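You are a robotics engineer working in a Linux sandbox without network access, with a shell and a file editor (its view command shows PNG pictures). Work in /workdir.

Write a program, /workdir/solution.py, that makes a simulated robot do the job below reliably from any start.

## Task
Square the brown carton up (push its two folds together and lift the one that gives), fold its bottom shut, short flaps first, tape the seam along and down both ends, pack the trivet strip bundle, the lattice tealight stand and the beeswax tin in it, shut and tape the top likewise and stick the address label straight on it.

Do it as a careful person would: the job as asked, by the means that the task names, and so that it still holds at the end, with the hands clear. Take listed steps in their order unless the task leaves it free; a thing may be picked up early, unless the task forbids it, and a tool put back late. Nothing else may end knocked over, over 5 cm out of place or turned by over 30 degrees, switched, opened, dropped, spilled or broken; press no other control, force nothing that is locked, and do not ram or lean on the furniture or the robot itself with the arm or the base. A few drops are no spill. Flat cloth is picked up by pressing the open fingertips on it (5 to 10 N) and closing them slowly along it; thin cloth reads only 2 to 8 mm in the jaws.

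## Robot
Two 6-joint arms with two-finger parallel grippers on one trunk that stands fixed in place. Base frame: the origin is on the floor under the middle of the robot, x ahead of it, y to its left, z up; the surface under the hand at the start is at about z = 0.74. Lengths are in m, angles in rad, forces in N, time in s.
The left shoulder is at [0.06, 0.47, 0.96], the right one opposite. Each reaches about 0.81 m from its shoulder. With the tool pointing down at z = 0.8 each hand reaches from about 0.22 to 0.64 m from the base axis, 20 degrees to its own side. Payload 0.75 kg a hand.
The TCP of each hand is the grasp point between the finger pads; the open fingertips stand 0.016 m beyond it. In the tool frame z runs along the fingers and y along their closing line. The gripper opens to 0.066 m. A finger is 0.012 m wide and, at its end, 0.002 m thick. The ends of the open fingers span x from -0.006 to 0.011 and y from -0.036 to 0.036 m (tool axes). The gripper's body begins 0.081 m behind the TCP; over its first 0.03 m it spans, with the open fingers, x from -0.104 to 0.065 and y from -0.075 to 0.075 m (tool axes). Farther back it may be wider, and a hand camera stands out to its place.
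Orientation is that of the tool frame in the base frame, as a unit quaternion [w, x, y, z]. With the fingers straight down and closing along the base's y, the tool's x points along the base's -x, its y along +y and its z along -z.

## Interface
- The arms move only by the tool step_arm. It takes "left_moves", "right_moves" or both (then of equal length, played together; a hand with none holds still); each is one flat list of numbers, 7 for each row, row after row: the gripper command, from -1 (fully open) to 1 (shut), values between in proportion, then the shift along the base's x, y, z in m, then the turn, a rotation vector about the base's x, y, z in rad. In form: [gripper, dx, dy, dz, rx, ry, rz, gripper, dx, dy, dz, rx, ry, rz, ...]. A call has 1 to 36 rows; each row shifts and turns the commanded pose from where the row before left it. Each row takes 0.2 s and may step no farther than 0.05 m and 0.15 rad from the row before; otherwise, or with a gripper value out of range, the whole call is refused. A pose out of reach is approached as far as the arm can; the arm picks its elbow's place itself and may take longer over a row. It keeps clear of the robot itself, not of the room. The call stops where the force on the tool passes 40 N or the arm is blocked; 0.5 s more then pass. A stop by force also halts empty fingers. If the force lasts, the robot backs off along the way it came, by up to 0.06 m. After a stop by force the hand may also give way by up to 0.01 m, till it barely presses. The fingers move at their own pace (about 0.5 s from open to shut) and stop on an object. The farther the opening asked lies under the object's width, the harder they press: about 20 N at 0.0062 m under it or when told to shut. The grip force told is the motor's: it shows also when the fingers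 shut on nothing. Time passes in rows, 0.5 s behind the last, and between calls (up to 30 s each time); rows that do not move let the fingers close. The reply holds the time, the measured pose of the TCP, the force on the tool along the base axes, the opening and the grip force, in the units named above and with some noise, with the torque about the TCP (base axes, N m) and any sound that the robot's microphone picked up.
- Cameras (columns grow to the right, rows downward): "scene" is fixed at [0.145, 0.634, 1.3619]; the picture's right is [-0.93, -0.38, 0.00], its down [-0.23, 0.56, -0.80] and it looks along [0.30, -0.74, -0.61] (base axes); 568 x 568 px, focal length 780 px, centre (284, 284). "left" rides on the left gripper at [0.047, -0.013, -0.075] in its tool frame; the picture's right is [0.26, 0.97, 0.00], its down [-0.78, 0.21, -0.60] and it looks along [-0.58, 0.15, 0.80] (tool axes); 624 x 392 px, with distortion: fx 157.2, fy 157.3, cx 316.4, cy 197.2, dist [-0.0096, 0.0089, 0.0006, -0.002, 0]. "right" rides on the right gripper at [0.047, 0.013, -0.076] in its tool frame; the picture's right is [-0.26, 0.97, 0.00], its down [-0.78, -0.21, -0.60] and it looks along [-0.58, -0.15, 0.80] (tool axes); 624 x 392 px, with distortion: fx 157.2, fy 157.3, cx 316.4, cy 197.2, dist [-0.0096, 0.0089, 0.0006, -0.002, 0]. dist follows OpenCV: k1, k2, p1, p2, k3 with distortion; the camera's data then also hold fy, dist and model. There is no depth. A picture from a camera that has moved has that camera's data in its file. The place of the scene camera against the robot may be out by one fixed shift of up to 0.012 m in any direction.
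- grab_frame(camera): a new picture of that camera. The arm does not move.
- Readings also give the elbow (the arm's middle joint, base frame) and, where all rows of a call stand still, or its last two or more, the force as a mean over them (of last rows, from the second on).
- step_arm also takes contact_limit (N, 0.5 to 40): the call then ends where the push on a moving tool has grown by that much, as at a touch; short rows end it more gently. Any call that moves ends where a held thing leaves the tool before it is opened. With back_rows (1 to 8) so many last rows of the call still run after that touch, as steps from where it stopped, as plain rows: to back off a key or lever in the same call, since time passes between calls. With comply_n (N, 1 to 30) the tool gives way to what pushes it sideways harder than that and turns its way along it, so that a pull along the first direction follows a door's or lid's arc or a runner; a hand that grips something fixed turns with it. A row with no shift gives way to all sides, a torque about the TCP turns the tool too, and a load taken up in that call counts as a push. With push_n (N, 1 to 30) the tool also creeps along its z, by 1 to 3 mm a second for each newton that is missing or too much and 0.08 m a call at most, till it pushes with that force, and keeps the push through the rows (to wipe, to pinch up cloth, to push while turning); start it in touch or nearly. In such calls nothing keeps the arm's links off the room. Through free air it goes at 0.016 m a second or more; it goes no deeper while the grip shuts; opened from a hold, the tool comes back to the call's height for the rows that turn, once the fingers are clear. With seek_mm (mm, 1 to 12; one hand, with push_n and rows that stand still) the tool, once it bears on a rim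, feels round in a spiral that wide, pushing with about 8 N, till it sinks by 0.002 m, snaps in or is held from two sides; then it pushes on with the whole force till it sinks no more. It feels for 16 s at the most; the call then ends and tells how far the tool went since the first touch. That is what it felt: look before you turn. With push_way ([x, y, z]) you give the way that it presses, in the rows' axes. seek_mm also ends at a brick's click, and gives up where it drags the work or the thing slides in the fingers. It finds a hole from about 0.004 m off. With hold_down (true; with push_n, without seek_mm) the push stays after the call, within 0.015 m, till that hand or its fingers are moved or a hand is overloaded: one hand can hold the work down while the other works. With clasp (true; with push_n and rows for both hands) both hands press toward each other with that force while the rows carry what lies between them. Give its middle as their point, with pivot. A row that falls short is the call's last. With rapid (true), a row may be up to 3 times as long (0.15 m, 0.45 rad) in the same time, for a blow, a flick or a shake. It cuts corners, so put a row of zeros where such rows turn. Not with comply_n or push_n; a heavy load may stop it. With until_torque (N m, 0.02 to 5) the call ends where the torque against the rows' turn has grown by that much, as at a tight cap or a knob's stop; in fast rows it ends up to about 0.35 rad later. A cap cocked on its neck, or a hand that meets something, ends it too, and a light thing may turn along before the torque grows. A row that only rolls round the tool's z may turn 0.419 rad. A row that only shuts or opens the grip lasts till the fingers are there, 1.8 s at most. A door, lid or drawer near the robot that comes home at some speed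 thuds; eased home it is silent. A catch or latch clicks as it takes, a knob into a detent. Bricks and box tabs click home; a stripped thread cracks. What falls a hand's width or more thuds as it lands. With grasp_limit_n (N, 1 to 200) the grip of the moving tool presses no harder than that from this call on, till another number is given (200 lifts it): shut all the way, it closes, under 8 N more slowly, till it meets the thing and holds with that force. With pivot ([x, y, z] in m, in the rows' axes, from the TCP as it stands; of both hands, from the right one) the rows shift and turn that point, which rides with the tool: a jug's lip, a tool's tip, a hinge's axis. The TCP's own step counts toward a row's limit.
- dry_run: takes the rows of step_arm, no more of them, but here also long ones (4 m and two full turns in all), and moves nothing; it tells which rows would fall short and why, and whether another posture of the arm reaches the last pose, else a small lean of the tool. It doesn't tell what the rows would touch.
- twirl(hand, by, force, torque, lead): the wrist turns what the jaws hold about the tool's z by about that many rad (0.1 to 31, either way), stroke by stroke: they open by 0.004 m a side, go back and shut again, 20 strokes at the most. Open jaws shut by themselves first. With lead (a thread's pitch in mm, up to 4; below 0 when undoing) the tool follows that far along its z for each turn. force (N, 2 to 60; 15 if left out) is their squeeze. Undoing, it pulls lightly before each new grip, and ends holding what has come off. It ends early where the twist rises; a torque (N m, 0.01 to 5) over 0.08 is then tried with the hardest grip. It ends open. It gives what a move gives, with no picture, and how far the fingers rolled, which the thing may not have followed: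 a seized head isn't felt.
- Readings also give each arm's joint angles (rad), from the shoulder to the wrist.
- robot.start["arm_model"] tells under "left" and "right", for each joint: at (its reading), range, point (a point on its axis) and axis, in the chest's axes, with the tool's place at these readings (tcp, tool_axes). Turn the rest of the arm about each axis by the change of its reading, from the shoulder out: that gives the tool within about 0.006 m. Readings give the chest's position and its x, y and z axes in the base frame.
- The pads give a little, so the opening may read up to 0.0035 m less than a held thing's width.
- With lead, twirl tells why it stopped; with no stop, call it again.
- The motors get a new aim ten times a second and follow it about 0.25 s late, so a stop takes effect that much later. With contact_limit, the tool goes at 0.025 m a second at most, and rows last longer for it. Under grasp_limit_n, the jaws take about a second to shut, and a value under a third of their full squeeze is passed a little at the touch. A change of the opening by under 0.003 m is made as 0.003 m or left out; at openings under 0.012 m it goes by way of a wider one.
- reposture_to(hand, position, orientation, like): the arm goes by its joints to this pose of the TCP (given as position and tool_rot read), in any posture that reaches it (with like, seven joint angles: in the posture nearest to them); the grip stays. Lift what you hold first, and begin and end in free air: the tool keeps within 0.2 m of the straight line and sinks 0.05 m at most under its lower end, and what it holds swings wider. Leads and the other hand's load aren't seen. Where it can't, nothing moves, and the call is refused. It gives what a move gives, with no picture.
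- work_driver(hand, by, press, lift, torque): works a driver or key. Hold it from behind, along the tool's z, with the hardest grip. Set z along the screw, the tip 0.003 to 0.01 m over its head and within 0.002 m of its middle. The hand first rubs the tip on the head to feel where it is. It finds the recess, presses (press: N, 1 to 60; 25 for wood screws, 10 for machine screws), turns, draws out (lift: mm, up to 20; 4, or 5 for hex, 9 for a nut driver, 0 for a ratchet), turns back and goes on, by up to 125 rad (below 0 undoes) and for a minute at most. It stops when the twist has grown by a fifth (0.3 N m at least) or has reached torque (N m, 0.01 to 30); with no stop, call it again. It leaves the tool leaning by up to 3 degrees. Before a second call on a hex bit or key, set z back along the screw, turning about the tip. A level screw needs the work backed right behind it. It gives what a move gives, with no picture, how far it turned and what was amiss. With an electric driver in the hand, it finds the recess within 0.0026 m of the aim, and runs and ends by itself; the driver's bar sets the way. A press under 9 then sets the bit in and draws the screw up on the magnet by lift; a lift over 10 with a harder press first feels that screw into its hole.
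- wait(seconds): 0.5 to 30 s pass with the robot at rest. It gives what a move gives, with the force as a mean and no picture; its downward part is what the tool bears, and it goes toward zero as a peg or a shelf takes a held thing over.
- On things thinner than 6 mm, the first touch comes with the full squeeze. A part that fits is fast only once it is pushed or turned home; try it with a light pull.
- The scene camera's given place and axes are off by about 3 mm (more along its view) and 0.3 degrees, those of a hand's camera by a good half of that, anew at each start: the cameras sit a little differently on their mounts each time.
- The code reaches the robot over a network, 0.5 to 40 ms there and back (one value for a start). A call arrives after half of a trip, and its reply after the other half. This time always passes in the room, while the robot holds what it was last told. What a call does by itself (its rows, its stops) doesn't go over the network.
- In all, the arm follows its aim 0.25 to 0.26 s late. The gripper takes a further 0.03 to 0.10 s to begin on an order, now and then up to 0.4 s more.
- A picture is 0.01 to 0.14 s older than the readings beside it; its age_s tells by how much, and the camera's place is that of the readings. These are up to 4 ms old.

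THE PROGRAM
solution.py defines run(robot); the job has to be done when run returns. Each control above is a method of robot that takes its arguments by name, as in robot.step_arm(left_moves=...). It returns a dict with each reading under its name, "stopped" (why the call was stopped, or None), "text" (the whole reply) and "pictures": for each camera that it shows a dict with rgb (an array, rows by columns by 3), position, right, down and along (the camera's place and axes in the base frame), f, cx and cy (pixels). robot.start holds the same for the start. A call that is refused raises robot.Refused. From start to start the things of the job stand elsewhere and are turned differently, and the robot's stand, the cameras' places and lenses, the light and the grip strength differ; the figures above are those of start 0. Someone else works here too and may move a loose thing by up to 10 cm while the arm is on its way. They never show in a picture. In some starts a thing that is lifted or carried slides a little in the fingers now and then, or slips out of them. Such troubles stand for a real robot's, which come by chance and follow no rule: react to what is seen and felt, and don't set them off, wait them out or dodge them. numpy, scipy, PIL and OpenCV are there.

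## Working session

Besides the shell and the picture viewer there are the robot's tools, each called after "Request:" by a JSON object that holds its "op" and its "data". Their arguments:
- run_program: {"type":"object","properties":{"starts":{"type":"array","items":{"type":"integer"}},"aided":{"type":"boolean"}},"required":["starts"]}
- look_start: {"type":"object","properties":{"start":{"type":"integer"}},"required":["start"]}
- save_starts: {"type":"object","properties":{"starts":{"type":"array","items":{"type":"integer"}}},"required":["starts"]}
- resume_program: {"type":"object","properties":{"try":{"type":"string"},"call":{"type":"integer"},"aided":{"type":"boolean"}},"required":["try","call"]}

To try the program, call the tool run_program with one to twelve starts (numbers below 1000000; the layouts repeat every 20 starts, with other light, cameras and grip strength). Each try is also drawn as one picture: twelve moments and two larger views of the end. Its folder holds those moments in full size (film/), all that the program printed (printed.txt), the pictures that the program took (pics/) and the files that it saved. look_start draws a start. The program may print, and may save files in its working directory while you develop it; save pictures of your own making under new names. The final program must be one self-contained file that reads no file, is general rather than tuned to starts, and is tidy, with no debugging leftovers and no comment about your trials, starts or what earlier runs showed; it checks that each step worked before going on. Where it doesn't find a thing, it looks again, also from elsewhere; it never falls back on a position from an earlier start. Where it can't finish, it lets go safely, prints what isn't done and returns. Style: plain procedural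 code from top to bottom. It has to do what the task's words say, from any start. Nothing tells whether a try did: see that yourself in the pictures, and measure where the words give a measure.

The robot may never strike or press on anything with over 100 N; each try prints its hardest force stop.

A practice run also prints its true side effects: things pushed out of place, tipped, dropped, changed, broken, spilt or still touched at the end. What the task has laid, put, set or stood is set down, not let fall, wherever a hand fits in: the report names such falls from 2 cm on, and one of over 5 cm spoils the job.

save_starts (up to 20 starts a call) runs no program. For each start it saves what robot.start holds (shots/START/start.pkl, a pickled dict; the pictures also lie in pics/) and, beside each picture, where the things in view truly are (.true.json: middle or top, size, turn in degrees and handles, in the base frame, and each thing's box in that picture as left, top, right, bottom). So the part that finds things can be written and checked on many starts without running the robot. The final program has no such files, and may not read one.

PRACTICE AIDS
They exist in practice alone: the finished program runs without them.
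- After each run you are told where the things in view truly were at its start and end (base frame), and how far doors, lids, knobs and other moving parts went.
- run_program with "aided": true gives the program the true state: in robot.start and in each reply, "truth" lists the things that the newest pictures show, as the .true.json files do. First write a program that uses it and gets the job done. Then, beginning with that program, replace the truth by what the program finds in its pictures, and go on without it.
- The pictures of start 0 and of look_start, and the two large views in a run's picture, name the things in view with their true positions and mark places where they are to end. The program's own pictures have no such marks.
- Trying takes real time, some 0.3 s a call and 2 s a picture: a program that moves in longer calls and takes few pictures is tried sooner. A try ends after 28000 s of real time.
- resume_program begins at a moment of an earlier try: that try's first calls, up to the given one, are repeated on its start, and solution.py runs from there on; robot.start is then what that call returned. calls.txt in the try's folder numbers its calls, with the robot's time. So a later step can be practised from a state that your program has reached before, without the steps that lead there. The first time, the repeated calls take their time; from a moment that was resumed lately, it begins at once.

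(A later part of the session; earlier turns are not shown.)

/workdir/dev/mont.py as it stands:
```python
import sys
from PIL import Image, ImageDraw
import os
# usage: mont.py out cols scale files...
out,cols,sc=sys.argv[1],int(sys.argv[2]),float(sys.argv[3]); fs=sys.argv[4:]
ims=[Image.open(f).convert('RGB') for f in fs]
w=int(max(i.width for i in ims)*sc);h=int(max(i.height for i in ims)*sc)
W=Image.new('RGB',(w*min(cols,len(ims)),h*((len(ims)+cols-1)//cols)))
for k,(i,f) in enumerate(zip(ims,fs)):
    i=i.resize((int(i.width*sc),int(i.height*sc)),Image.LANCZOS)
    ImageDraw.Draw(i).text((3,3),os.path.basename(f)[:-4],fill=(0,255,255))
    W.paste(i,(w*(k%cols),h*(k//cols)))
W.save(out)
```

Request:
{"op": "run_program", "data": {"starts": [90,91,92,93,94,95]}}

```text
start 90: the program ran to its end; ended at 1677 s after 861 calls; force stops 0; side effects: none; picture: runs/140_start90/film.png
truly, at the start (base frame, m): brown carton middle [0.418, -0.13, 0.742], turned 89.0 degrees; trivet strip bundle middle [0.376, 0.225, 0.749], turned -73.0 degrees; brown carton inside top [0.462, -0.131, 0.813], turned 89.0 degrees; lattice tealight stand middle [0.257, 0.16, 0.76], turned -104.0 degrees; beeswax tin middle [0.263, 0.266, 0.75], turned 165.0 degrees; address label middle [0.49, 0.25, 0.815], turned -90.0 degrees; brown carton front top flap middle [0.331, -0.129, 0.742], turned to 0.0 degrees (shut 90.0, open 0.0); brown carton back top flap middle [0.334, 0.011, 0.751], turned to 0.0 degrees (shut 90.0, open 0.0); brown carton left top flap middle [0.335, -0.164, 0.748], turned to 0.0 degrees (shut 90.0, open 0.0); brown carton back wall middle [0.42, 0.01, 0.751], turned to 178.0 degrees (shut 90.0, open 0.0); brown carton left wall middle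 [0.417, -0.165, 0.748], turned to 2.0 degrees (shut 90.0, open 0.0); brown carton right top flap middle [0.338, 0.046, 0.744], turned to -0.0 degrees (shut 90.0, open 0.0); brown carton front bottom flap middle [0.504, -0.131, 0.742], turned to 0.0 degrees (shut 90.0, open 0.0); brown carton left bottom flap middle [0.5, -0.167, 0.748], turned to 0.0 degrees (shut 90.0, open 0.0); brown carton back bottom flap middle [0.506, 0.008, 0.751], turned to 0.0 degrees (shut 90.0, open 0.0); label feeder middle [0.516, 0.25, 0.777], turned -90.0 degrees
truly, at the end (base frame, m): brown carton middle [0.25, -0.18, 0.792], turned 91.0 degrees; address label middle [0.347, -0.175, 0.845], turned -179.0 degrees; red tape gun middle [0.423, -0.452, 0.769], turned 13.0 degrees; brown carton left top flap middle [0.324, -0.248, 0.839], turned to 90.0 degrees (shut 90.0, open 0.0); brown carton left wall middle [0.325, -0.284, 0.792], turned to 89.3 degrees (shut 90.0, open 0.0); brown carton back top flap middle [0.358, -0.176, 0.843], turned to 90.3 degrees (shut 90.0, open 0.0); brown carton front top flap middle [0.286, -0.179, 0.843], turned to 90.3 degrees (shut 90.0, open 0.0); brown carton back wall middle [0.394, -0.175, 0.792], turned to 90.7 degrees (shut 90.0, open 0.0); brown carton right top flap middle [0.321, -0.106, 0.839], turned to 90.0 degrees (shut 90.0, open 0.0)
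truly, parts that move: brown carton front top flap turns from 90 (shut) to 0 (open) degrees: 0 at the start, -93.3 to 90.5 on the way, 90.3 at the end; brown carton back top flap turns from 90 (shut) to 0 (open) degrees: 0 at the start, -99.4 to 90.5 on the way, 90.3 at the end; brown carton left top flap turns from 90 (shut) to 0 (open) degrees: 0 at the start, -1.4 to 135.9 on the way, 90 at the end; brown carton back wall turns from 90 (shut) to 0 (open) degrees: 178 at the start, 45 to 178 on the way, 90.7 at the end; brown carton left wall turns from 90 (shut) to 0 (open) degrees: 2 at the start, 2 to 135 on the way, 89.3 at the end; brown carton right top flap turns from 90 (shut) to 0 (open) degrees: -0 at the start, -0.2 to 140.2 on the way, 90 at the end; brown carton front bottom flap turns from 90 (shut) to 0 (open) degrees: 0 at the start, 0 to 90.3 on the way, 90 at the end; brown carton left bottom flap turns from 90 (shut) to 0 (open) degrees: 0 at the start, 0 to 140.6 on the way, 89.7 at the end
Trying again, as a move was cut short (stopped in row 5 (left hand): the arm was blocked; the commanded pose is now the measured one).

start 91: the program ran to its end; ended at 1585 s after 786 calls; force stops 0; side effects: none; picture: runs/140_start91/film.png
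truly, at the start (base frame, m): brown carton middle [0.345, -0.19, 0.742], turned -86.0 degrees; trivet strip bundle middle [0.393, 0.028, 0.749], turned -1.0 degrees; brown carton inside top [0.301, -0.193, 0.813], turned -86.0 degrees; lattice tealight stand middle [0.525, 0.011, 0.76], turned -13.0 degrees; beeswax tin middle [0.447, -0.048, 0.75], turned -91.0 degrees; address label middle [0.572, 0.135, 0.815], turned -100.0 degrees; brown carton left wall middle [0.343, -0.155, 0.748], turned to 2.0 degrees (shut 90.0, open 0.0); brown carton left bottom flap middle [0.261, -0.161, 0.748], turned to 0.0 degrees (shut 90.0, open 0.0); brown carton front bottom flap middle [0.259, -0.196, 0.742], turned to 0.0 degrees (shut 90.0, open 0.0); brown carton left top flap middle [0.425, -0.15, 0.748], turned to 0.0 degrees (shut 90.0, open 0.0); brown carton front top flap middle [0.431, -0.184, 0.742], turned to 0.0 degrees (shut 90.0, open 0.0); brown carton back wall middle [0.355, -0.33, 0.751], turned to 178.0 degrees (shut 90.0, open 0.0); brown carton back bottom flap middle [0.268, -0.336, 0.751], turned to 0.0 degrees (shut 90.0, open 0.0); brown carton back top flap middle [0.441, -0.324, 0.751], turned to 0.0 degrees (shut 90.0, open 0.0); brown carton right wall middle [0.357, -0.365, 0.744], turned to 2.0 degrees (shut 90.0, open 0.0); brown carton right bottom flap middle [0.275, -0.37, 0.744], turned to -0.0 degrees (shut 90.0, open 0.0)
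truly, at the end (base frame, m): brown carton middle [0.4, -0.17, 0.792], turned -89.0 degrees; address label middle [0.353, -0.171, 0.845], turned -180.0 degrees; red tape gun middle [0.445, -0.573, 0.769], turned 7.0 degrees; brown carton right top flap middle [0.33, -0.244, 0.839], turned to 90.0 degrees (shut 90.0, open 0.0); brown carton right wall middle [0.331, -0.279, 0.792], turned to 89.2 degrees (shut 90.0, open 0.0); brown carton front top flap middle [0.365, -0.171, 0.843], turned to 90.3 degrees (shut 90.0, open 0.0); brown carton back top flap middle [0.292, -0.174, 0.843], turned to 90.3 degrees (shut 90.0, open 0.0); brown carton back wall middle [0.257, -0.175, 0.792], turned to 90.8 degrees (shut 90.0, open 0.0); leaflet middle [0.754, -0.325, 0.873], turned -90.0 degrees; brown carton left top flap middle [0.327, -0.101, 0.839], turned to 90.0 degrees (shut 90.0, open 0.0)
truly, parts that move: brown carton left wall turns from 90 (shut) to 0 (open) degrees: 2 at the start, 2 to 135 on the way, 89.2 at the end; brown carton left bottom flap turns from 90 (shut) to 0 (open) degrees: 0 at the start, 0 to 139.6 on the way, 89.7 at the end; brown carton front bottom flap turns from 90 (shut) to 0 (open) degrees: 0 at the start, -1.1 to 90.4 on the way, 90 at the end; brown carton left top flap turns from 90 (shut) to 0 (open) degrees: 0 at the start, 0 to 139.4 on the way, 90 at the end; brown carton front top flap turns from 90 (shut) to 0 (open) degrees: 0 at the start, -100.6 to 90.4 on the way, 90.3 at the end; brown carton back wall turns from 90 (shut) to 0 (open) degrees: 178 at the start, 45 to 178 on the way, 90.8 at the end; brown carton back bottom flap turns from 90 (shut) to 0 (open) degrees: 0 at the start, -1.3 to 90.4 on the way, 90 at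 the end; brown carton back top flap turns from 90 (shut) to 0 (open) degrees: 0 at the start, -89.8 to 90.4 on the way, 90.3 at the end

start 92: the program ran to its end; ended at 1490 s after 748 calls; force stops 0; side effects: none; picture: runs/140_start92/film.png
truly, at the start (base frame, m): brown carton middle [0.364, -0.141, 0.742], turned -100.0 degrees; trivet strip bundle middle [0.266, 0.237, 0.749], turned 9.0 degrees; brown carton inside top [0.321, -0.134, 0.813], turned -100.0 degrees; lattice tealight stand middle [0.446, 0.078, 0.76], turned -22.0 degrees; beeswax tin middle [0.318, 0.063, 0.75], turned 94.0 degrees; address label middle [0.44, 0.2, 0.815], turned -90.0 degrees; brown carton left wall middle [0.37, -0.107, 0.748], turned to 2.0 degrees (shut 90.0, open 0.0); brown carton left bottom flap middle [0.289, -0.092, 0.748], turned to 0.0 degrees (shut 90.0, open 0.0); brown carton front bottom flap middle [0.279, -0.126, 0.742], turned to 0.0 degrees (shut 90.0, open 0.0); brown carton left top flap middle [0.452, -0.121, 0.748], turned to 0.0 degrees (shut 90.0, open 0.0); brown carton front top flap middle [0.45, -0.156, 0.742], turned to 0.0 degrees (shut 90.0, open 0.0); brown carton back wall middle [0.341, -0.279, 0.751], turned to 178.0 degrees (shut 90.0, open 0.0); brown carton back bottom flap middle [0.256, -0.264, 0.751], turned to 0.0 degrees (shut 90.0, open 0.0); label feeder middle [0.466, 0.2, 0.777], turned -90.0 degrees; brown carton back top flap middle [0.426, -0.294, 0.751], turned to 0.0 degrees (shut 90.0, open 0.0); brown carton right wall middle [0.335, -0.314, 0.744], turned to 2.0 degrees (shut 90.0, open 0.0)
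truly, at the end (base frame, m): brown carton middle [0.394, -0.18, 0.792], turned -91.0 degrees; address label middle [0.347, -0.195, 0.845], turned 179.0 degrees; red tape gun middle [0.373, -0.506, 0.769], turned 12.0 degrees; brown carton right top flap middle [0.32, -0.25, 0.839], turned to 90.0 degrees (shut 90.0, open 0.0); brown carton right wall middle [0.32, -0.286, 0.792], turned to 89.4 degrees (shut 90.0, open 0.0); brown carton front top flap middle [0.359, -0.179, 0.843], turned to 90.3 degrees (shut 90.0, open 0.0); brown carton back top flap middle [0.286, -0.179, 0.843], turned to 90.3 degrees (shut 90.0, open 0.0); brown carton left top flap middle [0.325, -0.108, 0.839], turned to 90.0 degrees (shut 90.0, open 0.0); brown carton back wall middle [0.251, -0.178, 0.792], turned to 90.6 degrees (shut 90.0, open 0.0); leaflet middle [0.654, -0.17, 0.873], turned -90.0 degrees
truly, parts that move: brown carton left wall turns from 90 (shut) to 0 (open) degrees: 2 at the start, 2 to 135 on the way, 89.4 at the end; brown carton left bottom flap turns from 90 (shut) to 0 (open) degrees: 0 at the start, -0.1 to 139.2 on the way, 89.7 at the end; brown carton front bottom flap turns from 90 (shut) to 0 (open) degrees: 0 at the start, -1.3 to 90.5 on the way, 90 at the end; brown carton left top flap turns from 90 (shut) to 0 (open) degrees: 0 at the start, 0 to 139.7 on the way, 90 at the end; brown carton front top flap turns from 90 (shut) to 0 (open) degrees: 0 at the start, -99.2 to 90.4 on the way, 90.3 at the end; brown carton back wall turns from 90 (shut) to 0 (open) degrees: 178 at the start, 45 to 178 on the way, 90.6 at the end; brown carton back bottom flap turns from 90 (shut) to 0 (open) degrees: 0 at the start, -1.2 to 90.5 on the way, 90 at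 the end; brown carton back top flap turns from 90 (shut) to 0 (open) degrees: 0 at the start, -90.1 to 90.3 on the way, 90.3 at the end
Stopped, as a move was cut short (stopped in row 3 (left hand): the held thing left the tool; the commanded pose is now the measured one). Not done: stick the label on.

start 93: the program ran to its end; ended at 1209 s after 588 calls; force stops 0; side effects: none; picture: runs/140_start93/film.png
truly, at the start (base frame, m): brown carton middle [0.407, -0.123, 0.742], turned -82.0 degrees; trivet strip bundle middle [0.331, 0.087, 0.749], turned 123.0 degrees; brown carton inside top [0.363, -0.129, 0.813], turned -82.0 degrees; lattice tealight stand middle [0.489, 0.054, 0.76], turned 38.0 degrees; beeswax tin middle [0.438, 0.152, 0.75], turned 96.0 degrees; address label middle [0.579, 0.166, 0.815], turned -86.0 degrees; brown carton left bottom flap middle [0.321, -0.099, 0.748], turned to 0.0 degrees (shut 90.0, open 0.0); label feeder middle [0.605, 0.168, 0.777], turned -86.0 degrees; brown carton front bottom flap middle [0.322, -0.135, 0.742], turned to 0.0 degrees (shut 90.0, open 0.0); brown carton back bottom flap middle [0.341, -0.273, 0.751], turned to 0.0 degrees (shut 90.0, open 0.0); brown carton left wall middle [0.403, -0.088, 0.748], turned to 2.0 degrees (shut 90.0, open 0.0); brown carton back wall middle [0.426, -0.262, 0.751], turned to 178.0 degrees (shut 90.0, open 0.0); brown carton right bottom flap middle [0.349, -0.308, 0.744], turned to -0.0 degrees (shut 90.0, open 0.0); brown carton right wall middle [0.431, -0.297, 0.744], turned to 2.0 degrees (shut 90.0, open 0.0); brown carton left top flap middle [0.484, -0.077, 0.748], turned to 0.0 degrees (shut 90.0, open 0.0); brown carton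 front top flap middle [0.493, -0.111, 0.742], turned to 0.0 degrees (shut 90.0, open 0.0)
truly, at the end (base frame, m): brown carton middle [0.394, -0.162, 0.792], turned -88.0 degrees; trivet strip bundle middle [0.333, -0.027, 0.749], turned -176.0 degrees; brown carton inside top [0.322, -0.164, 0.748], turned -88.0 degrees; lattice tealight stand middle [0.279, -0.159, 0.764], turned -87.0 degrees; beeswax tin middle [0.278, -0.089, 0.757], turned -85.0 degrees; address label middle [0.579, 0.166, 0.815], turned -86.0 degrees; brown carton right top flap middle [0.326, -0.273, 0.875], turned to -0.3 degrees (shut 90.0, open 0.0); brown carton left top flap middle [0.318, -0.058, 0.875], turned to -0.8 degrees (shut 90.0, open 0.0); brown carton right wall middle [0.326, -0.273, 0.792], turned to 88.8 degrees (shut 90.0, open 0.0); brown carton back top flap middle [0.222, -0.171, 0.865], turned to -52.0 degrees (shut 90.0, open 0.0); brown carton front top flap middle [0.424, -0.16, 0.862], turned to -58.6 degrees (shut 90.0, open 0.0); brown carton left wall middle [0.318, -0.059, 0.792], turned to 88.8 degrees (shut 90.0, open 0.0); brown carton right bottom flap middle [0.324, -0.237, 0.746], turned to 89.8 degrees (shut 90.0, open 0.0); brown carton back wall middle [0.25, -0.17, 0.792], turned to 91.2 degrees (shut 90.0, open 0.0); red tape gun middle [0.492, -0.489, 0.769], turned 2.0 degrees; brown carton back bottom flap middle [0.286, -0.168, 0.742], turned to 90.1 degrees (shut 90.0, open 0.0)
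truly, parts that move: brown carton left bottom flap turns from 90 (shut) to 0 (open) degrees: 0 at the start, 0 to 139.3 on the way, 89.8 at the end; brown carton front bottom flap turns from 90 (shut) to 0 (open) degrees: 0 at the start, -0.6 to 90.4 on the way, 90.1 at the end; brown carton back bottom flap turns from 90 (shut) to 0 (open) degrees: 0 at the start, 0 to 90.4 on the way, 90.1 at the end; brown carton left wall turns from 90 (shut) to 0 (open) degrees: 2 at the start, 2 to 135 on the way, 88.8 at the end; brown carton back wall turns from 90 (shut) to 0 (open) degrees: 178 at the start, 45 to 178 on the way, 91.2 at the end; brown carton right bottom flap turns from 90 (shut) to 0 (open) degrees: -0 at the start, -0 to 140.2 on the way, 89.8 at the end; brown carton right wall turns from 90 (shut) to 0 (open) degrees: 2 at the start, 2 to 135 on the way, 88.8 at the end; brown carton left top flap turns from 90 (shut) to 0 (open) degrees: 0 at the start, -2.9 to 1.7 on the way, -0.8 at the end
Trying again, as the trivet cannot be brought into the carton.
Trying again, as the trivet cannot be brought into the carton.
Trying again, as the trivet cannot be brought into the carton.
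Trying again, as the trivet cannot be brought into the carton.
Stopped, as the trivet cannot be brought into the carton. Not done: pack the goods, fold the top shut, tape the top, stick the label on.

start 94: the program ran to its end; ended at 1510 s after 761 calls; force stops 0; side effects: none; picture: runs/140_start94/film.png
truly, at the start (base frame, m): brown carton middle [0.368, -0.193, 0.742], turned -118.0 degrees; trivet strip bundle middle [0.332, 0.171, 0.749], turned 73.0 degrees; brown carton inside top [0.328, -0.173, 0.813], turned -118.0 degrees; lattice tealight stand middle [0.528, -0.091, 0.76], turned 83.0 degrees; beeswax tin middle [0.304, 0.016, 0.75], turned 30.0 degrees; address label middle [0.515, 0.09, 0.815], turned -73.0 degrees; brown carton left bottom flap middle [0.311, -0.124, 0.748], turned to 0.0 degrees (shut 90.0, open 0.0); label feeder middle [0.54, 0.098, 0.777], turned -73.0 degrees; brown carton front bottom flap middle [0.291, -0.153, 0.742], turned to 0.0 degrees (shut 90.0, open 0.0); brown carton left wall middle [0.384, -0.162, 0.748], turned to 2.0 degrees (shut 90.0, open 0.0); brown carton back bottom flap middle [0.226, -0.277, 0.751], turned to 0.0 degrees (shut 90.0, open 0.0); brown carton back wall middle [0.303, -0.317, 0.751], turned to 178.0 degrees (shut 90.0, open 0.0); brown carton left top flap middle [0.457, -0.2, 0.748], turned to 0.0 degrees (shut 90.0, open 0.0); brown carton front top flap middle [0.444, -0.233, 0.742], turned to 0.0 degrees (shut 90.0, open 0.0); brown carton right bottom flap middle [0.214, -0.31, 0.744], turned to -0.0 degrees (shut 90.0, open 0.0); brown carton right wall middle [0.287, -0.349, 0.744], turned to 2.0 degrees (shut 90.0, open 0.0)
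truly, at the end (base frame, m): brown carton middle [0.384, -0.177, 0.792], turned -90.0 degrees; address label middle [0.337, -0.178, 0.845], turned 180.0 degrees; red tape gun middle [0.381, -0.551, 0.769], turned 10.0 degrees; brown carton right top flap middle [0.311, -0.249, 0.839], turned to 90.0 degrees (shut 90.0, open 0.0); brown carton right wall middle [0.312, -0.284, 0.792], turned to 89.3 degrees (shut 90.0, open 0.0); brown carton front top flap middle [0.348, -0.177, 0.843], turned to 90.3 degrees (shut 90.0, open 0.0); brown carton back top flap middle [0.276, -0.178, 0.843], turned to 90.3 degrees (shut 90.0, open 0.0); brown carton back wall middle [0.24, -0.178, 0.792], turned to 90.7 degrees (shut 90.0, open 0.0); leaflet middle [0.704, -0.25, 0.873], turned -87.0 degrees
truly, parts that move: brown carton left bottom flap turns from 90 (shut) to 0 (open) degrees: 0 at the start, -0.7 to 139.9 on the way, 89.7 at the end; brown carton front bottom flap turns from 90 (shut) to 0 (open) degrees: 0 at the start, 0 to 90.4 on the way, 90 at the end; brown carton left wall turns from 90 (shut) to 0 (open) degrees: 2 at the start, 2 to 135 on the way, 89.3 at the end; brown carton back bottom flap turns from 90 (shut) to 0 (open) degrees: 0 at the start, 0 to 90.4 on the way, 90 at the end; brown carton back wall turns from 90 (shut) to 0 (open) degrees: 178 at the start, 45 to 178 on the way, 90.7 at the end; brown carton left top flap turns from 90 (shut) to 0 (open) degrees: 0 at the start, 0 to 140.5 on the way, 90 at the end; brown carton front top flap turns from 90 (shut) to 0 (open) degrees: 0 at the start, -100.9 to 90.4 on the way, 90.3 at the end; brown carton right bottom flap turns from 90 (shut) to 0 (open) degrees: -0 at the start, -1.2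 to 139.8 on the way, 89.7 at the end

start 95: the program ran to its end; ended at 1572 s after 812 calls; force stops 0; side effects: none; picture: runs/140_start95/film.png
truly, at the start (base frame, m): brown carton middle [0.34, -0.105, 0.742], turned -87.0 degrees; trivet strip bundle middle [0.396, 0.238, 0.749], turned 41.0 degrees; brown carton inside top [0.295, -0.108, 0.813], turned -87.0 degrees; lattice tealight stand middle [0.342, 0.079, 0.76], turned 33.0 degrees; beeswax tin middle [0.599, 0.096, 0.75], turned 4.0 degrees; address label middle [0.54, 0.242, 0.815], turned -106.0 degrees; label feeder middle [0.565, 0.235, 0.777], turned -106.0 degrees; brown carton left bottom flap middle [0.255, -0.074, 0.748], turned to 0.0 degrees (shut 90.0, open 0.0); brown carton front bottom flap middle [0.253, -0.11, 0.742], turned to 0.0 degrees (shut 90.0, open 0.0); brown carton left wall middle [0.338, -0.07, 0.748], turned to 2.0 degrees (shut 90.0, open 0.0); brown carton back bottom flap middle [0.261, -0.249, 0.751], turned to 0.0 degrees (shut 90.0, open 0.0); brown carton left top flap middle [0.42, -0.066, 0.748], turned to 0.0 degrees (shut 90.0, open 0.0); brown carton back wall middle [0.347, -0.245, 0.751], turned to 178.0 degrees (shut 90.0, open 0.0); brown carton front top flap middle [0.426, -0.101, 0.742], turned to 0.0 degrees (shut 90.0, open 0.0); brown carton right bottom flap middle [0.266, -0.284, 0.744], turned to -0.0 degrees (shut 90.0, open 0.0); brown carton right wall middle [0.349, -0.28, 0.744], turned to 2.0 degrees (shut 90.0, open 0.0)
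truly, at the end (base frame, m): brown carton middle [0.394, -0.166, 0.792], turned -87.0 degrees; address label middle [0.347, -0.168, 0.845], turned -177.0 degrees; brown carton right top flap middle [0.325, -0.241, 0.839], turned to 90.0 degrees (shut 90.0, open 0.0); brown carton right wall middle [0.327, -0.277, 0.792], turned to 89.5 degrees (shut 90.0, open 0.0); red tape gun middle [0.582, -0.502, 0.769], turned 4.0 degrees; brown carton front top flap middle [0.358, -0.168, 0.843], turned to 90.3 degrees (shut 90.0, open 0.0); brown carton back top flap middle [0.286, -0.173, 0.843], turned to 90.3 degrees (shut 90.0, open 0.0); brown carton back wall middle [0.25, -0.174, 0.792], turned to 90.5 degrees (shut 90.0, open 0.0); brown carton front bottom flap middle [0.358, -0.168, 0.742], turned to 90.0 degrees (shut 90.0, open 0.0); brown carton left top flap middle [0.318, -0.099, 0.839], turned to 90.0 degrees (shut 90.0, open 0.0); brown carton back bottom flap middle [0.286, -0.173, 0.742], turned to 90.0 degrees (shut 90.0, open 0.0)
truly, parts that move: brown carton left bottom flap turns from 90 (shut) to 0 (open) degrees: 0 at the start, 0 to 139.6 on the way, 89.7 at the end; brown carton front bottom flap turns from 90 (shut) to 0 (open) degrees: 0 at the start, -1 to 90.4 on the way, 90 at the end; brown carton left wall turns from 90 (shut) to 0 (open) degrees: 2 at the start, 2 to 135 on the way, 89.4 at the end; brown carton back bottom flap turns from 90 (shut) to 0 (open) degrees: 0 at the start, 0 to 90.3 on the way, 90 at the end; brown carton left top flap turns from 90 (shut) to 0 (open) degrees: 0 at the start, 0 to 139.5 on the way, 90 at the end; brown carton back wall turns from 90 (shut) to 0 (open) degrees: 178 at the start, 45 to 178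 on the way, 90.5 at the end; brown carton front top flap turns from 90 (shut) to 0 (open) degrees: 0 at the start, -102 to 90.4 on the way, 90.3 at the end; brown carton right bottom flap turns from 90 (shut) to 0 (open) degrees: -0 at the start, -0 to 140.2 on the way, 89.7 at the end
```

```bash
cd /workdir; cat dev/src/i_pack.py; sed -n '1,134p' dev/src/e_carry.py
```

```text
# ---------------------------------------------------------------- packing

SLOTS = {"trivet": ((0.02, 0.023), (-0.02, 0.023), (-0.014, 0.024), (-0.023, 0.025), (0.02, 0.02), (-0.02, 0.02)),
         "tin": ((-0.04, -0.036), (-0.036, -0.036)), "stand": ((0.037, -0.035),)}


def finger_at(hand, point):
    """Shut fingertips by a long flap, a little to the left of the given point, where both arms reach."""
    slant = 0.15 * hinge(long_flaps()[hand])[1] - (0.7 if hand == "left" else -0.4) * seamwise()
    return *tip_at(point - 0.04 * seamwise(), frame(-Z - slant, Z + 0.5 * SIDE[hand] * X)), 0


def lever(aim, angles, force):
    """Leads the long flaps through the angles, each hand pushing as hard as its flap turns out to need."""
    forces = dict.fromkeys(HANDS, force)
    for angle in angles:
        ways = {hand: np.sign(angles[0] - angles[-1]) * on_flap(long_flaps()[hand], angle, 0)[1] for hand in HANDS}
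        go({hand: (*aim(hand, angle), forces[hand] * ways[hand]) for hand in HANDS}, step=0.004, free=False)
        for hand in HANDS:
            forces[hand] = np.clip(forces[hand] - ways[hand] @ lag(hand) / softness(hand, ways[hand]), 0, 10)
        print('   lever',round(angle),[(round(forces[h],1),(lag(h)*1000).round(0)) for h in HANDS])


def splay():
    """Bends the long flaps outward and holds them there, so that a hand fits in between."""
    def aim(hand, angle, back=0.0, up=0.0):
        point, normal = on_flap(long_flaps()[hand], max(angle, -88) if hand == "left" else angle, 0.054)
        return finger_at(hand, point - (0.004 + back) * normal + up * Z)

    approach(lambda hand: [aim(hand, 0, 0.015, 0.04), aim(hand, -100)], 0.05, slide=0.001)
    first = max(carton()[3][upper_flaps()[:2]])
    go(both(aim, first, 0.018, 0.04))
    go(both(aim, first, 0.018), step=0.015)
    settle(*HANDS, within=0.002)
    go(both(aim, first), step=0.006, free=False)
    lever(aim, np.linspace(first, -100, 16)[1:], 1.5)
    call("wait", seconds=30)
    play({hand: [(*aim(hand, a, 0.002), (a + 55) / 15 * Z) for a in range(-95, -54, 8)]
          + [aim(hand, -40, 0.015, up) for up in (0.01, 0.04)] for hand in HANDS}, free=False)
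    go({hand: (*aim(hand, -40, 0.015, 0.07)[:2], OPEN) for hand in HANDS})
    expect(flaps=dict(zip(long_flaps().values(), (-54, -62))))
    look(slide=0.006, yaw=3, flaps=dict.fromkeys(long_flaps().values(), 6))
    check_flaps(long_flaps().values(), -90, -38)


def unsplay():
    """Lifts the long flaps by their free edges and bends them back until they lean out only a little."""
    def aim(hand, angle, back=0.0, up=0.0):
        flap = long_flaps()[hand]
        angle = max(angle, carton()[3][flap])
        out = 0.006 + back + 0.018 * sin(max(angle, 0))
        return finger_at(hand, on_flap(flap, angle, FLAP)[0] + out * hinge(flap)[1] + (up - 0.016) * Z)

    if carton()[3][upper_flaps()[:2]].max() > -1:
        splay()
    first = min(carton()[3][upper_flaps()[:2]])
    approach(lambda hand: [aim(hand, first, 0.012, 0.04), aim(hand, 30)], 0.05, slide=0.001)
    go(both(aim, first, 0.012, 0.04))
    go(both(aim, first, 0.012), step=0.015)
    settle(*HANDS, within=0.002)
    go(both(aim, first), step=0.006, free=False)
    lever(aim, np.linspace(first, 9, 12)[1:], 0)
    go(both(aim, -10, 0.01), step=0.006, free=False)
    go({hand: (*aim(hand, -10, 0.012, 0.06)[:2], OPEN) for hand in HANDS})
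    expect(flaps=dict.fromkeys(long_flaps().values(), -10))
    look(slide=0.004, yaw=3, flaps=dict.fromkeys(long_flaps().values(), 6))
    check_flaps(long_flaps().values(), -25, -1)


def slots(name):
    """The free ones of a good's usual places in the carton, or else any that are free."""
    def free(offsets):
        places = [(level(p) + along * seamwise() + across * away(R) + FLOOR * Z, heading(seamwise()))
                  for along, across in offsets]
        return [(place, yaw) for place, yaw in places
                if clearance(outline(body(name, place + 0.008 * Z, yaw)), boxes) > 0.003]

    (p, R, _, _), boxes = carton(), obstacles(name)
    anywhere = itertools.product(np.linspace(-0.06, 0.06, 7), (-0.036, -0.018, 0, 0.018, 0.036))
    return free(SLOTS[name]) or free(sorted(anywhere, key=lambda offset: np.hypot(*vec(*offset) - SLOTS[name][0])))


def stepping_stones(name):
    """Places on the table from where the right hand can carry a good into the carton."""
    boxes = obstacles(name)
    landings = {lean: sorted((g for slot in slots(name) for g in grasps("right", name, *slot, lean, boxes)),
                             key=lambda g: -g[0]) for lean in LEANS}
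    near = itertools.islice(table_places(name, level(carton()[0]) + 0.205 * Y), 200)
    usable = (place for place in near if any(
        route("right", name, place, grasps("right", name, *place, lean, boxes), ends, boxes)[0] > SITE["room"]
        for lean, ends in landings.items() if ends))
    return itertools.islice(usable, 12)


def pack():
    """Sets the goods down side by side on the carton's floor, the trivet first if it can be."""
    def pack_one(name, room):
        SITE["room"] = room
        if not carry(name, lambda: slots(name)) and not in_carton(THING[name][0]):
            if bring(name, lambda: stepping_stones(name)):
                carry(name, lambda: slots(name))
        return in_carton(THING[name][0])

    def pack_any(names):
        return any(pack_one(name, room) for room in (0.0045, 0.003, 0.0015) for name in names)

    go_home(*HANDS)
    for _ in SLOTS:
        waiting = [name for name in SLOTS if not in_carton(THING[name][0])]
        if waiting and not pack_any(waiting):
            slide_clear(waiting[0])
            if not pack_any(waiting[:1]):
                raise RuntimeError(f"the {waiting[0]} cannot be brought into the carton")


# ---------------------------------------------------------------- carrying the goods

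GOODS = {"trivet": vec(0.14, 0.042, 0.019), "stand": vec(0.052, 0.052, 0.04), "tin": vec(0.05, 0.05, 0.02)}
GRIP_HEIGHT = {"trivet": 0.023, "stand": 0.039, "tin": 0.022}
SYMMETRY = {"trivet": 180, "stand": 90, "tin": 30}
FLOOR = 0.012
LEANS = (0, 10, -10, 20, -20, 30, -30, 40, -40, 50, -50)


def block(middle, size):
    """A box that stands on the point middle."""
    return middle + size[2] / 2 * Z, np.eye(3), size / 2


def body(name, place, yaw):
    """The boxes of a thing. Its place is on the floor under it, the table's height being 0."""
    if name == "label":
        yaw = wrap(yaw, 180)
        parts = [block(0.026 * X, vec(0.116, 0.12, 0.076)), block(NIL, vec(0.116, 0.078, 0.076))]
    elif name == "gun":
        left = -Y if LIE.get(name) == "fallen gun" else Y
        parts = [block(NIL, vec(0.13, 0.03, 0.044)), block(0.125 * X + 0.024 * left, vec(0.12, 0.11, 0.058)),
                 block(0.21 * X - 0.02 * left, vec(0.08, 0.055, 0.058))]
    elif name == "leaflet":
        parts = [(vec(0.097 + s * 0.046, 0, 0.133), about(Y, -20 * s), vec(0.003, 0.21, 0.141)) for s in (1, -1)]
    elif name == "tin":
        parts = [(0.01 * Z, about(Z, a), GOODS[name] * vec(0.49, 0.13, 0.5)) for a in range(0, 180, 30)]
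    else:
        parts = [block(NIL, GOODS[name])]
    return moved(parts, place + TABLE * Z, about(Z, yaw))


def obstacles(*but):
    askew = max(0, *(0.55 * SIDE[hand] * BELIEF["x"][ZERO[hand]][0] for hand in HANDS))
    boxes = moved([DECK], askew * X, np.eye(3))
    boxes += [box for name in THING if name not in but for box in body(name, *THING[name])]
    return as_boxes(boxes + ([] if "carton" in but else list(zip(*carton_boxes(*carton())))))


def outline(boxes):
    boxes = as_boxes(boxes)
    return placed(edge_points(np.maximum(boxes[2], 0.005), 0.01), boxes)


def distances(points, boxes):
    """How near each of the points comes to the boxes."""
    beyond = np.abs((points - boxes[0][:, None]) @ boxes[1]) - boxes[2][:, None]
    return (np.linalg.norm(np.maximum(beyond, 0), axis=-1) + np.minimum(beyond.max(-1), 0)).min(0)


def clearance(points, boxes):
    return distances(points, boxes).min()


@functools.lru_cache(None)
def hand_points(gap):
    return outline(hand_boxes(gap))


def hand_room(p, R, boxes, points=hand_points(OPEN)):
    points = points @ R.T + p
    near = np.linalg.norm(np.maximum(np.abs(((p - boxes[0])[:, None] @ boxes[1])[:, 0]) - boxes[2], 0), axis=1) < 0.2
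    return clearance(points, [column[near] for column in boxes]) if near.any() else 0.1


def grasps(hand, name, place, yaw, lean, boxes, offset=0.0):
    """The poses, with their room, in which a hand can hold a good at a place, so far off its middle.

    In the carton the hand may also tilt sideways, so that the good lands on one edge first.
    """
    def room(p, R):
        if tight:
            return hand_room(p, R, boxes, hand_points(width + 0.008))
        return max(hand_room(p, R, boxes), min(hand_room(p, R, boxes, hand_points(width + 0.012)), 0.005))

    found, tight, width = [], place[2] > 0, GOODS[name][1]
    tilts = (0, 8, -8, 14, -14) if tight else (0,)
    for way, tilt in itertools.product(yaw + np.arange(0, 360, SYMMETRY[name]), tilts):
        R = about(compass(way), tilt) @ frame(sin(lean) * compass(way) - cos(lean) * Z, compass(way))
        p = place + (TABLE + GRIP_HEIGHT[name] + width / 2 * abs(sin(tilt))) * Z - 0.0025 * R[:, 0]
        p += offset * compass(way)
        if postures(hand, p + 0.07 * Z, R) and postures(hand, p, R):
            found.append((room(p, R) - 0.00005 * abs(tilt), p, R))
    return sorted((g for g in found if g[0] > (SITE["room"] if tight else 0.003)), key=lambda g: -g[0])


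def carry_path(start, end, height, turn):
    """Down to one grasp, up to a height, across while turning about the upright, and down to the other."""
    across = [(level(start[0] + t * (end[0] - start[0])) + height * Z, about(Z, t * turn) @ start[1])
              for t in np.r_[0, shares(max(np.linalg.norm(end[0] - start[0]) / 0.025, abs(turn) / 7))]]
    return [(start[0] + 0.07 * Z, start[1]), start, *across, (across[-1][0], end[1]), end]


def route(hand, name, origin, starts, ends, boxes):
    """The room, path and turn of the best way from one of some grasps to one of some others."""
    pairs = sorted(itertools.product(starts[:4], ends[:4]), key=lambda pair: -min(pair[0][0], pair[1][0]))
    for (room, *start), (other, *end) in pairs:
        short = wrap(heading(end[1][:, 1]) - heading(start[1][:, 1]))
        points = np.vstack([hand_points(OPEN), (outline(body(name, *origin)) - start[0]) @ start[1]])
        heights = [(start[0][2] + 0.024, 0.012), (0.87, 0.005), (0.965, 0.005)][int(origin[0][2] > 0):]
        for turn, (height, margin) in itertools.product((short, short - 360 * np.sign(short)), heights):
            path = carry_path(start, end, height, turn)
            if abs(turn) < 230 and all(hand_room(*aim, boxes, points) > margin for aim in path[-3:1:-1]):
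                if best_posture(hand, path)[0] > 0.02:
                    return min(room, other, 0.016), path, turn
    return 0, None, 0


def plan_carry(name, targets):
    """The best way found of taking a good to one of the targets, which come in order of merit."""
    boxes = obstacles(name)
    grips = itertools.product((0, 0.024, -0.024) if name == "trivet" else (0,), HANDS, LEANS)
    picks = {(hand, lean, off): grasps(hand, name, *THING[name], lean, boxes, off) for off, hand, lean in grips}
    best = (0, None)
    for rank, target in enumerate(itertools.islice(targets, 60) if any(picks.values()) else []):
        for (hand, lean, offset), starts in picks.items():
            worth = (1 - abs(lean) / 160 - rank / 80) * (0.15 if offset else 1)
            if starts and worth * min(starts[0][0], 0.016) > best[0]:
                ends = grasps(hand, name, *target, lean, boxes, offset)
                room, path, turn = route(hand, name, THING[name], starts, ends, boxes)
                if worth * room > best[0]:
                    best = worth * room, (hand, path, (target[0], THING[name][1] + turn))
    return best[1]


def overhead(hand, p, R):
    """The highest pose over a given one that is worth going to and within reach."""
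    usable = [q for q in postures(hand, p, R) if leeway(hand, [(p, R)], q) > -0.06]
    for up in np.arange(0.98 - p[2], 0, -0.02):
        if usable and all(leeway(hand, [(p + (up + 0.02) * Z, R)], q) > -0.1 for q in usable):
            return p + up * Z, R
    return p, R
```

```bash
cd /workdir; sed -n '145,400p' dev/src/e_carry.py
```

```text
def in_carton(place):
    p, R, _, _ = carton()
    return R[2, 2] > 0.8 and (np.abs(level(place - p) @ R)[:2] < (END, FLANK)).all()


def search_views(near):
    """Postures from which to look for a thing, those nearest to a place first."""
    views = [(hand, q) for hand in HANDS for q in SURVEY[hand]]
    for hand, side in itertools.product(HANDS, (X, -X)):
        merit, q = best_posture(hand, [((level(carton()[0]) if in_carton(near) else near) + Z, frame(-Z, side))])
        if merit > 0.05:
            views.append((hand, tuple(q)))
    views = [view for view in views if hand_room(*forward(*view), obstacles()) > 0.025]
    return sorted(views, key=lambda view: np.linalg.norm(level(forward(*view)[0]) - near))


def locate_good(name, pictures, area):
    """How sure the best match of a displaced good is, its place and heading, and the way it lies."""
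    def best(*where):
        return max(((*locate(lie, pictures, *where), lie) for lie in LOOKS if name in lie.split()),
                   key=lambda seen: seen[0])

    seen = best(area, obstacles(name, "carton"))
    return best((seen[1] + FLOOR * Z, 0.03, 0.03)) if in_carton(seen[1]) else seen


def search_for(name):
    """Looks from ever more sides for a thing that has been moved or has fallen, the last time from close by."""
    pictures, near, enough = {}, level(THING[name][0]), 1
    areas = [(near, 0.16, 0.16)] * 2 + [TABLE_TOP] * 3
    if name == "gun":
        areas, enough = [(vec(0.42, SITE["gun"][0][1] + 0.22, 0), 0.32, 0.42)] * 4, 6
    for area in areas:
        for hand, q in [view for view in search_views(near) if view not in pictures][:3]:
            stand_back(OTHER[hand])
            travel({hand: vec(*q)}, {hand: OPEN})
            pictures[hand, q] = take(hand)
            go_home(hand)
        seen = list(pictures.values())
        sure, place, yaw, lie = locate_gun(seen, area) if name == "gun" else locate_good(name, seen, area)
        if sure > 1 and np.linalg.norm(level(place) - near) < 0.08 and len(seen) >= enough:
            THING[name], LIE[name] = (place, yaw), lie
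            for other in GOODS:
                refind(other, seen)
            return
        if sure > 0.7:
            near = level(place)
    raise RuntimeError(f"the {name} is lost")


def jaw_gap(name, grasp):
    """The opening that leaves as much room round a good as beside the fingers, and that room."""
    width, boxes = GOODS[name][1], obstacles(name)
    return max((min((gap - width) / 2, hand_room(*grasp, boxes, hand_points(gap))), gap)
               for gap in np.arange(OPEN, width + 0.007, -0.004))[::-1]


def carry(name, find_targets):
    """Takes a good to one of the targets; tells whether any of them was within reach."""
    confirmed = False
    for _ in range(6):
        plan = plan_carry(name, find_targets())
        if not plan:
            return False
        hand, path, target = plan
        place, yaw = THING[name]
        stand_back(OTHER[hand])
        reach({hand: [(*overhead(hand, *path[0]), OPEN)] + path})
        tight = place[2] or hand_room(*path[1], obstacles(name)) < 0.003
        go({hand: (*path[0], jaw_gap(name, path[1])[0] if tight else OPEN)})
        seen = refind(name, [take(hand)]) or confirmed
        turn = about(Z, THING[name][1] - yaw)
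        start = THING[name][0] + turn @ (path[1][0] - place), turn @ path[1][1]
        path = carry_path(start, path[-1], path[2][0][2], target[1] - THING[name][1])
        fits = leeway(hand, path, ARM[hand]["q"]) > 0 and jaw_gap(name, start)[1] > 0.002
        arrived = seen and fits and pick_and_put(hand, name, path, target)
        go({hand: overhead(hand, ARM[hand]["p"], ARM[hand]["R"])}, step=0.02)
        go_home(hand)
        if arrived:
            return True
        if fits or not seen:
            search_for(name)
            confirmed = not seen and np.linalg.norm(THING[name][0] - place) < 0.008
    raise RuntimeError(f"the {name} could not be carried")


def follow_carton(hand, end):
    """Looks at the carton past the load; gives the pose that lies in it as end did."""
    p, R, _, _ = carton()
    doubt(0.002, 1)
    fit_carton([take(hand)])
    turn = about(Z, heading(carton()[1][:, 0]) - heading(R[:, 0]))
    return level(carton()[0]) + turn @ (end[0] - level(p)), turn @ end[1]


def pick_and_put(hand, name, path, target):
    """Grips gently, carries, sets down and lets go; tells whether the good came all the way."""
    def holding():
        return np.abs(opening(hand) - GOODS[name]).min() < 0.006

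    height, (end, R), arrived = path[2][0][2], path[-1], False
    go({hand: (*path[0], jaw_gap(name, path[1])[0])})
    settle(hand, within=0.002)
    back = inverse(hand, *path[2], ARM[hand]["q"])
    try:
        go({hand: path[1]}, step=0.015, free=False)
        go({hand: (None, None, 0)}, still=3, grasp_limit_n=12)
        if holding():
            ARM[hand]["load"] = moved(moved(body(name, *THING[name]), -path[1][0], np.eye(3)), NIL, path[1][1].T)
            go({hand: path[2]}, step=0.02)
            play({hand: path[3:-1]})
            if target[0][2]:
                end, R = follow_carton(hand, path[-1])
                go({hand: (level(end) + height * Z, R)})
                go({hand: (end + 0.07 * Z,)}, step=0.02)
            settle(hand, within=0.002)
            go({hand: (end + 0.008 * Z,)}, step=0.015, free=False)
            if lag(hand)[2] < 0.006:
                settle(hand, within=0.002)
            arrived = holding()
            go({hand: (end - 0.002 * Z,)}, step=0.004, free=False)
    except RuntimeError:
        arrived = False
        if holding():
            go({hand: (level(ARM[hand]["p"]) + height * Z,)})
            swing({hand: [back]})
            go({hand: path[1]}, step=0.015, free=False)
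    if ARM[hand]["load"]:
        THING[name] = (target[0] + level(end - path[-1][0]), target[1]) if arrived else (level(pose(hand)[0]), 0)
    ARM[hand]["load"] = []
    go({hand: (None, None, min(opening(hand) + 0.011, OPEN) if arrived else OPEN)}, still=1, grasp_limit_n=200)
    return arrived


def table_places(name, wish, busy=None):
    """Free places for a good among the other things, the nearest to the wished one first."""
    others = obstacles(name)
    leftmost = THING["label"][0][1] + 0.1
    shape = outline(body(name, NIL, 0))
    places = [vec(x, y, 0) for x in np.arange(0.26, 0.61, 0.02) for y in np.arange(leftmost - 0.03, -0.3, -0.02)]
    for place in sorted(places, key=lambda place: np.linalg.norm(place - wish)):
        for yaw in {"trivet": (0, 45, 90, 135), "stand": (0, 45), "tin": (0,)}[name]:
            points = shape @ about(Z, yaw).T + place
            on_table = points[:, 0].min() > 0.225 and points[:, 1].max() < leftmost
            if on_table and clearance(points, others) > 0.012 and (busy is None or clearance(points, busy) > 0.007):
                yield place, yaw


def bring(name, find_targets):
    """Takes a good to one of the targets, if need be by way of places nearer to both arms."""
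    def nearer():
        now = np.linalg.norm(THING[name][0] - middle)
        return itertools.takewhile(lambda place: np.linalg.norm(place[0] - middle) < now - 0.04,
                                   table_places(name, middle))

    middle = SITE["spot"] + vec(-0.04, 0.19, 0)
    while not carry(name, find_targets):
        if not carry(name, nearer):
            return False
    return True


def sliding_ways(name, lengths):
    """The shifts over the table by which a thing meets nothing else."""
    shape, boxes = outline(body(name, *THING[name])), obstacles(name)
    least = min(clearance(shape, boxes), 0.007) - 0.002
    ways = [far * compass(angle) for far in lengths for angle in range(-90, 270, 20)]
    return [way for way in ways if all(clearance(shape + t * way, boxes) > least for t in shares(6))]


def slide(name, spot, ways, gap, force):
    """Slides a thing, under fingertips that press on a spot of it, by the first way that a hand can go."""
    def plan(way, hand, lean, side):
        aims = [(*touching(spot + t * way, -Z, compass(side), lean), gap) for t in np.linspace(0, 1, 16)]
        room = min(hand_room(*aim[:2], boxes, hand_points(gap)) for aim in aims[::5])
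        return min(room, 0.01, 0.1 * best_posture(hand, aims)[0]), hand, aims, way

    boxes, (place, yaw) = obstacles(name), THING[name]
    choices = list(itertools.product(HANDS[::-1], (0, 20, -20), range(0, 360, 30)))
    plans = (max((plan(way, *choice) for choice in choices), key=lambda p: p[0]) for way in ways[:8])
    _, hand, aims, way = next((p for p in plans if p[0] > 0.002), [None] * 4)
    if not hand:
        return False
    stand_back(OTHER[hand])
    reach({hand: [(*overhead(hand, *aims[0][:2]), OPEN)] + aims})
    if name in GOODS and not refind(name, [take(hand)]):
        go_home(hand)
        search_for(name)
        return True
    aims = [(point + THING[name][0] - place, *rest) for point, *rest in aims]
    go({hand: (aims[0][0] + 0.03 * Z, *aims[0][1:])})
    settle(hand, within=0.002)
    go({hand: (*aims[0], -4 * Z)}, step=0.006, free=False)
    play({hand: [(point + lag(hand) * Z, *rest, -force * Z) for point, *rest in aims[:1] + aims]}, free=False)
    shift({hand: 0.025 * Z}, step=0.008, free=False)
    go({hand: overhead(hand, *aims[-1][:2])})
    go_home(hand)
    THING[name] = THING[name][0] + way, yaw
    return True


def slide_clear(name):
    """Slides a good that cannot be gripped where it lies to where it can be."""
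    def merit(way):
        rooms = [room for hand in HANDS for lean in LEANS[:5]
                 for room, *_ in grasps(hand, name, place + way, yaw, lean, obstacles(name))[:1]]
        return np.minimum(rooms, 0.012).sum() - 0.1 * np.linalg.norm(way)

    (place, yaw), shape = THING[name], outline(body(name, *THING[name]))
    ways = [way for way in sliding_ways(name, (0.04, 0.08)) if (shape + way)[:, 0].min() > 0.225
            and (place + way)[1] < max(place[1], THING["label"][0][1] + 0.06)]
    top = {"fallen trivet": 0.038, "fallen stand": 0.05}.get(LIE.get(name), 0.021)
    if not in_carton(place) and slide(name, place + (TABLE + top) * Z, sorted(ways, key=merit)[::-1], 0, 7):
        search_for(name)


def make_room(busy):
    """Moves aside those goods that are in the way, or that the standing carton would hem in."""
    def in_reach(name, place):
        shell = block(SITE["spot"] + TABLE * Z, vec(0.27, 2 * END, 0.17))
        boxes = as_boxes([*zip(*obstacles("carton", *GOODS)), shell])
        return any(room > 0.008 and best_posture("left", [(p, R), (p + 0.11 * Z, R)])[0] > 0.1
                   for lean in LEANS[:7] for room, p, R in grasps("left", name, *place, lean, boxes))

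    def better_places(name):
        return lambda: (place for place in table_places(name, THING[name][0], busy) if in_reach(name, place))

    def in_the_way():
        return [name for name in GOODS if clearance(outline(body(name, *THING[name])), busy) < 0.005]

    tried = []
    for _ in range(4 * len(GOODS)):
        if any(bring(name, better_places(name)) for name in in_the_way()):
            continue
        hemmed_in = [name for name in GOODS if name not in tried + in_the_way() and not in_reach(name, THING[name])]
        if hemmed_in:
            tried.append(hemmed_in[-1])
            bring(tried[-1], better_places(tried[-1]))
        elif not any(bring(name, lambda: table_places(name, THING[name][0], busy)) for name in in_the_way()):
            break
    for name in in_the_way():
        slide_clear(name)
    if in_the_way():
        raise RuntimeError(f"there is no room to put the {in_the_way()[0]} aside")
```

```bash
cd /workdir; ls runs/140_start93/pics | grep png | sort -n | tail -48 | tr '\n' ' '; echo; ls runs/140_start92/pics | grep png | sort -n | tail -4 | tr '\n' ' '; tail -22 runs/140_start92/calls.txt | tr '\n' ';'
```

```text
324_left.png 325_right.png 329_left.png 334_left.png 336_right.png 343_right.png 345_right.png 348_right.png 359_right.png 363_right.png 369_right.png 374_right.png 388_left.png 389_right.png 402_left.png 403_right.png 408_left.png 409_right.png 421_left.png 422_right.png 429_left.png 430_right.png 453_left.png 454_right.png 459_left.png 474_right.png 484_left.png 487_left.png 491_left.png 495_left.png 509_right.png 516_right.png 527_left.png 532_left.png 548_right.png 555_right.png 568_left.png 576_left.png 579_left.png 582_left.png 595_left.png 596_right.png 607_left.png 608_right.png 619_left.png 620_right.png 632_left.png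 633_right.png 
755_right.png 760_right.png 772_left.png 790_right.png 727 1457.2 s step_arm;728 1457.9 s step_arm;729 1459.5 s step_arm;730 1460.4 s step_arm;731 1461.9 s step_arm;732 1464.1 s step_arm;733 1468.4 s step_arm;734 1468.4 s grab_frame;735 1471.3 s step_arm;736 1472.2 s step_arm;737 1473.1 s step_arm;738 1473.8 s step_arm;739 1477.2 s step_arm;740 1478.7 s step_arm;741 1480.3 s step_arm;742 1481.6 s step_arm;743 1483.8 s step_arm;744 1484.5 s reposture_to;745 1486.1 s step_arm;746 1486.8 s step_arm;747 1488.9 s step_arm;748 1489.7 s reposture_to;
```

```bash
cd /workdir; P=runs/140_start93/pics; python3 dev/mont.py /tmp/m.png 3 0.7 $P/459_left.png $P/474_right.png $P/484_left.png $P/487_left.png $P/495_left.png $P/568_left.png $P/576_left.png $P/632_left.png runs/140_start92/pics/790_right.png && echo ok
```

```text
ok
```

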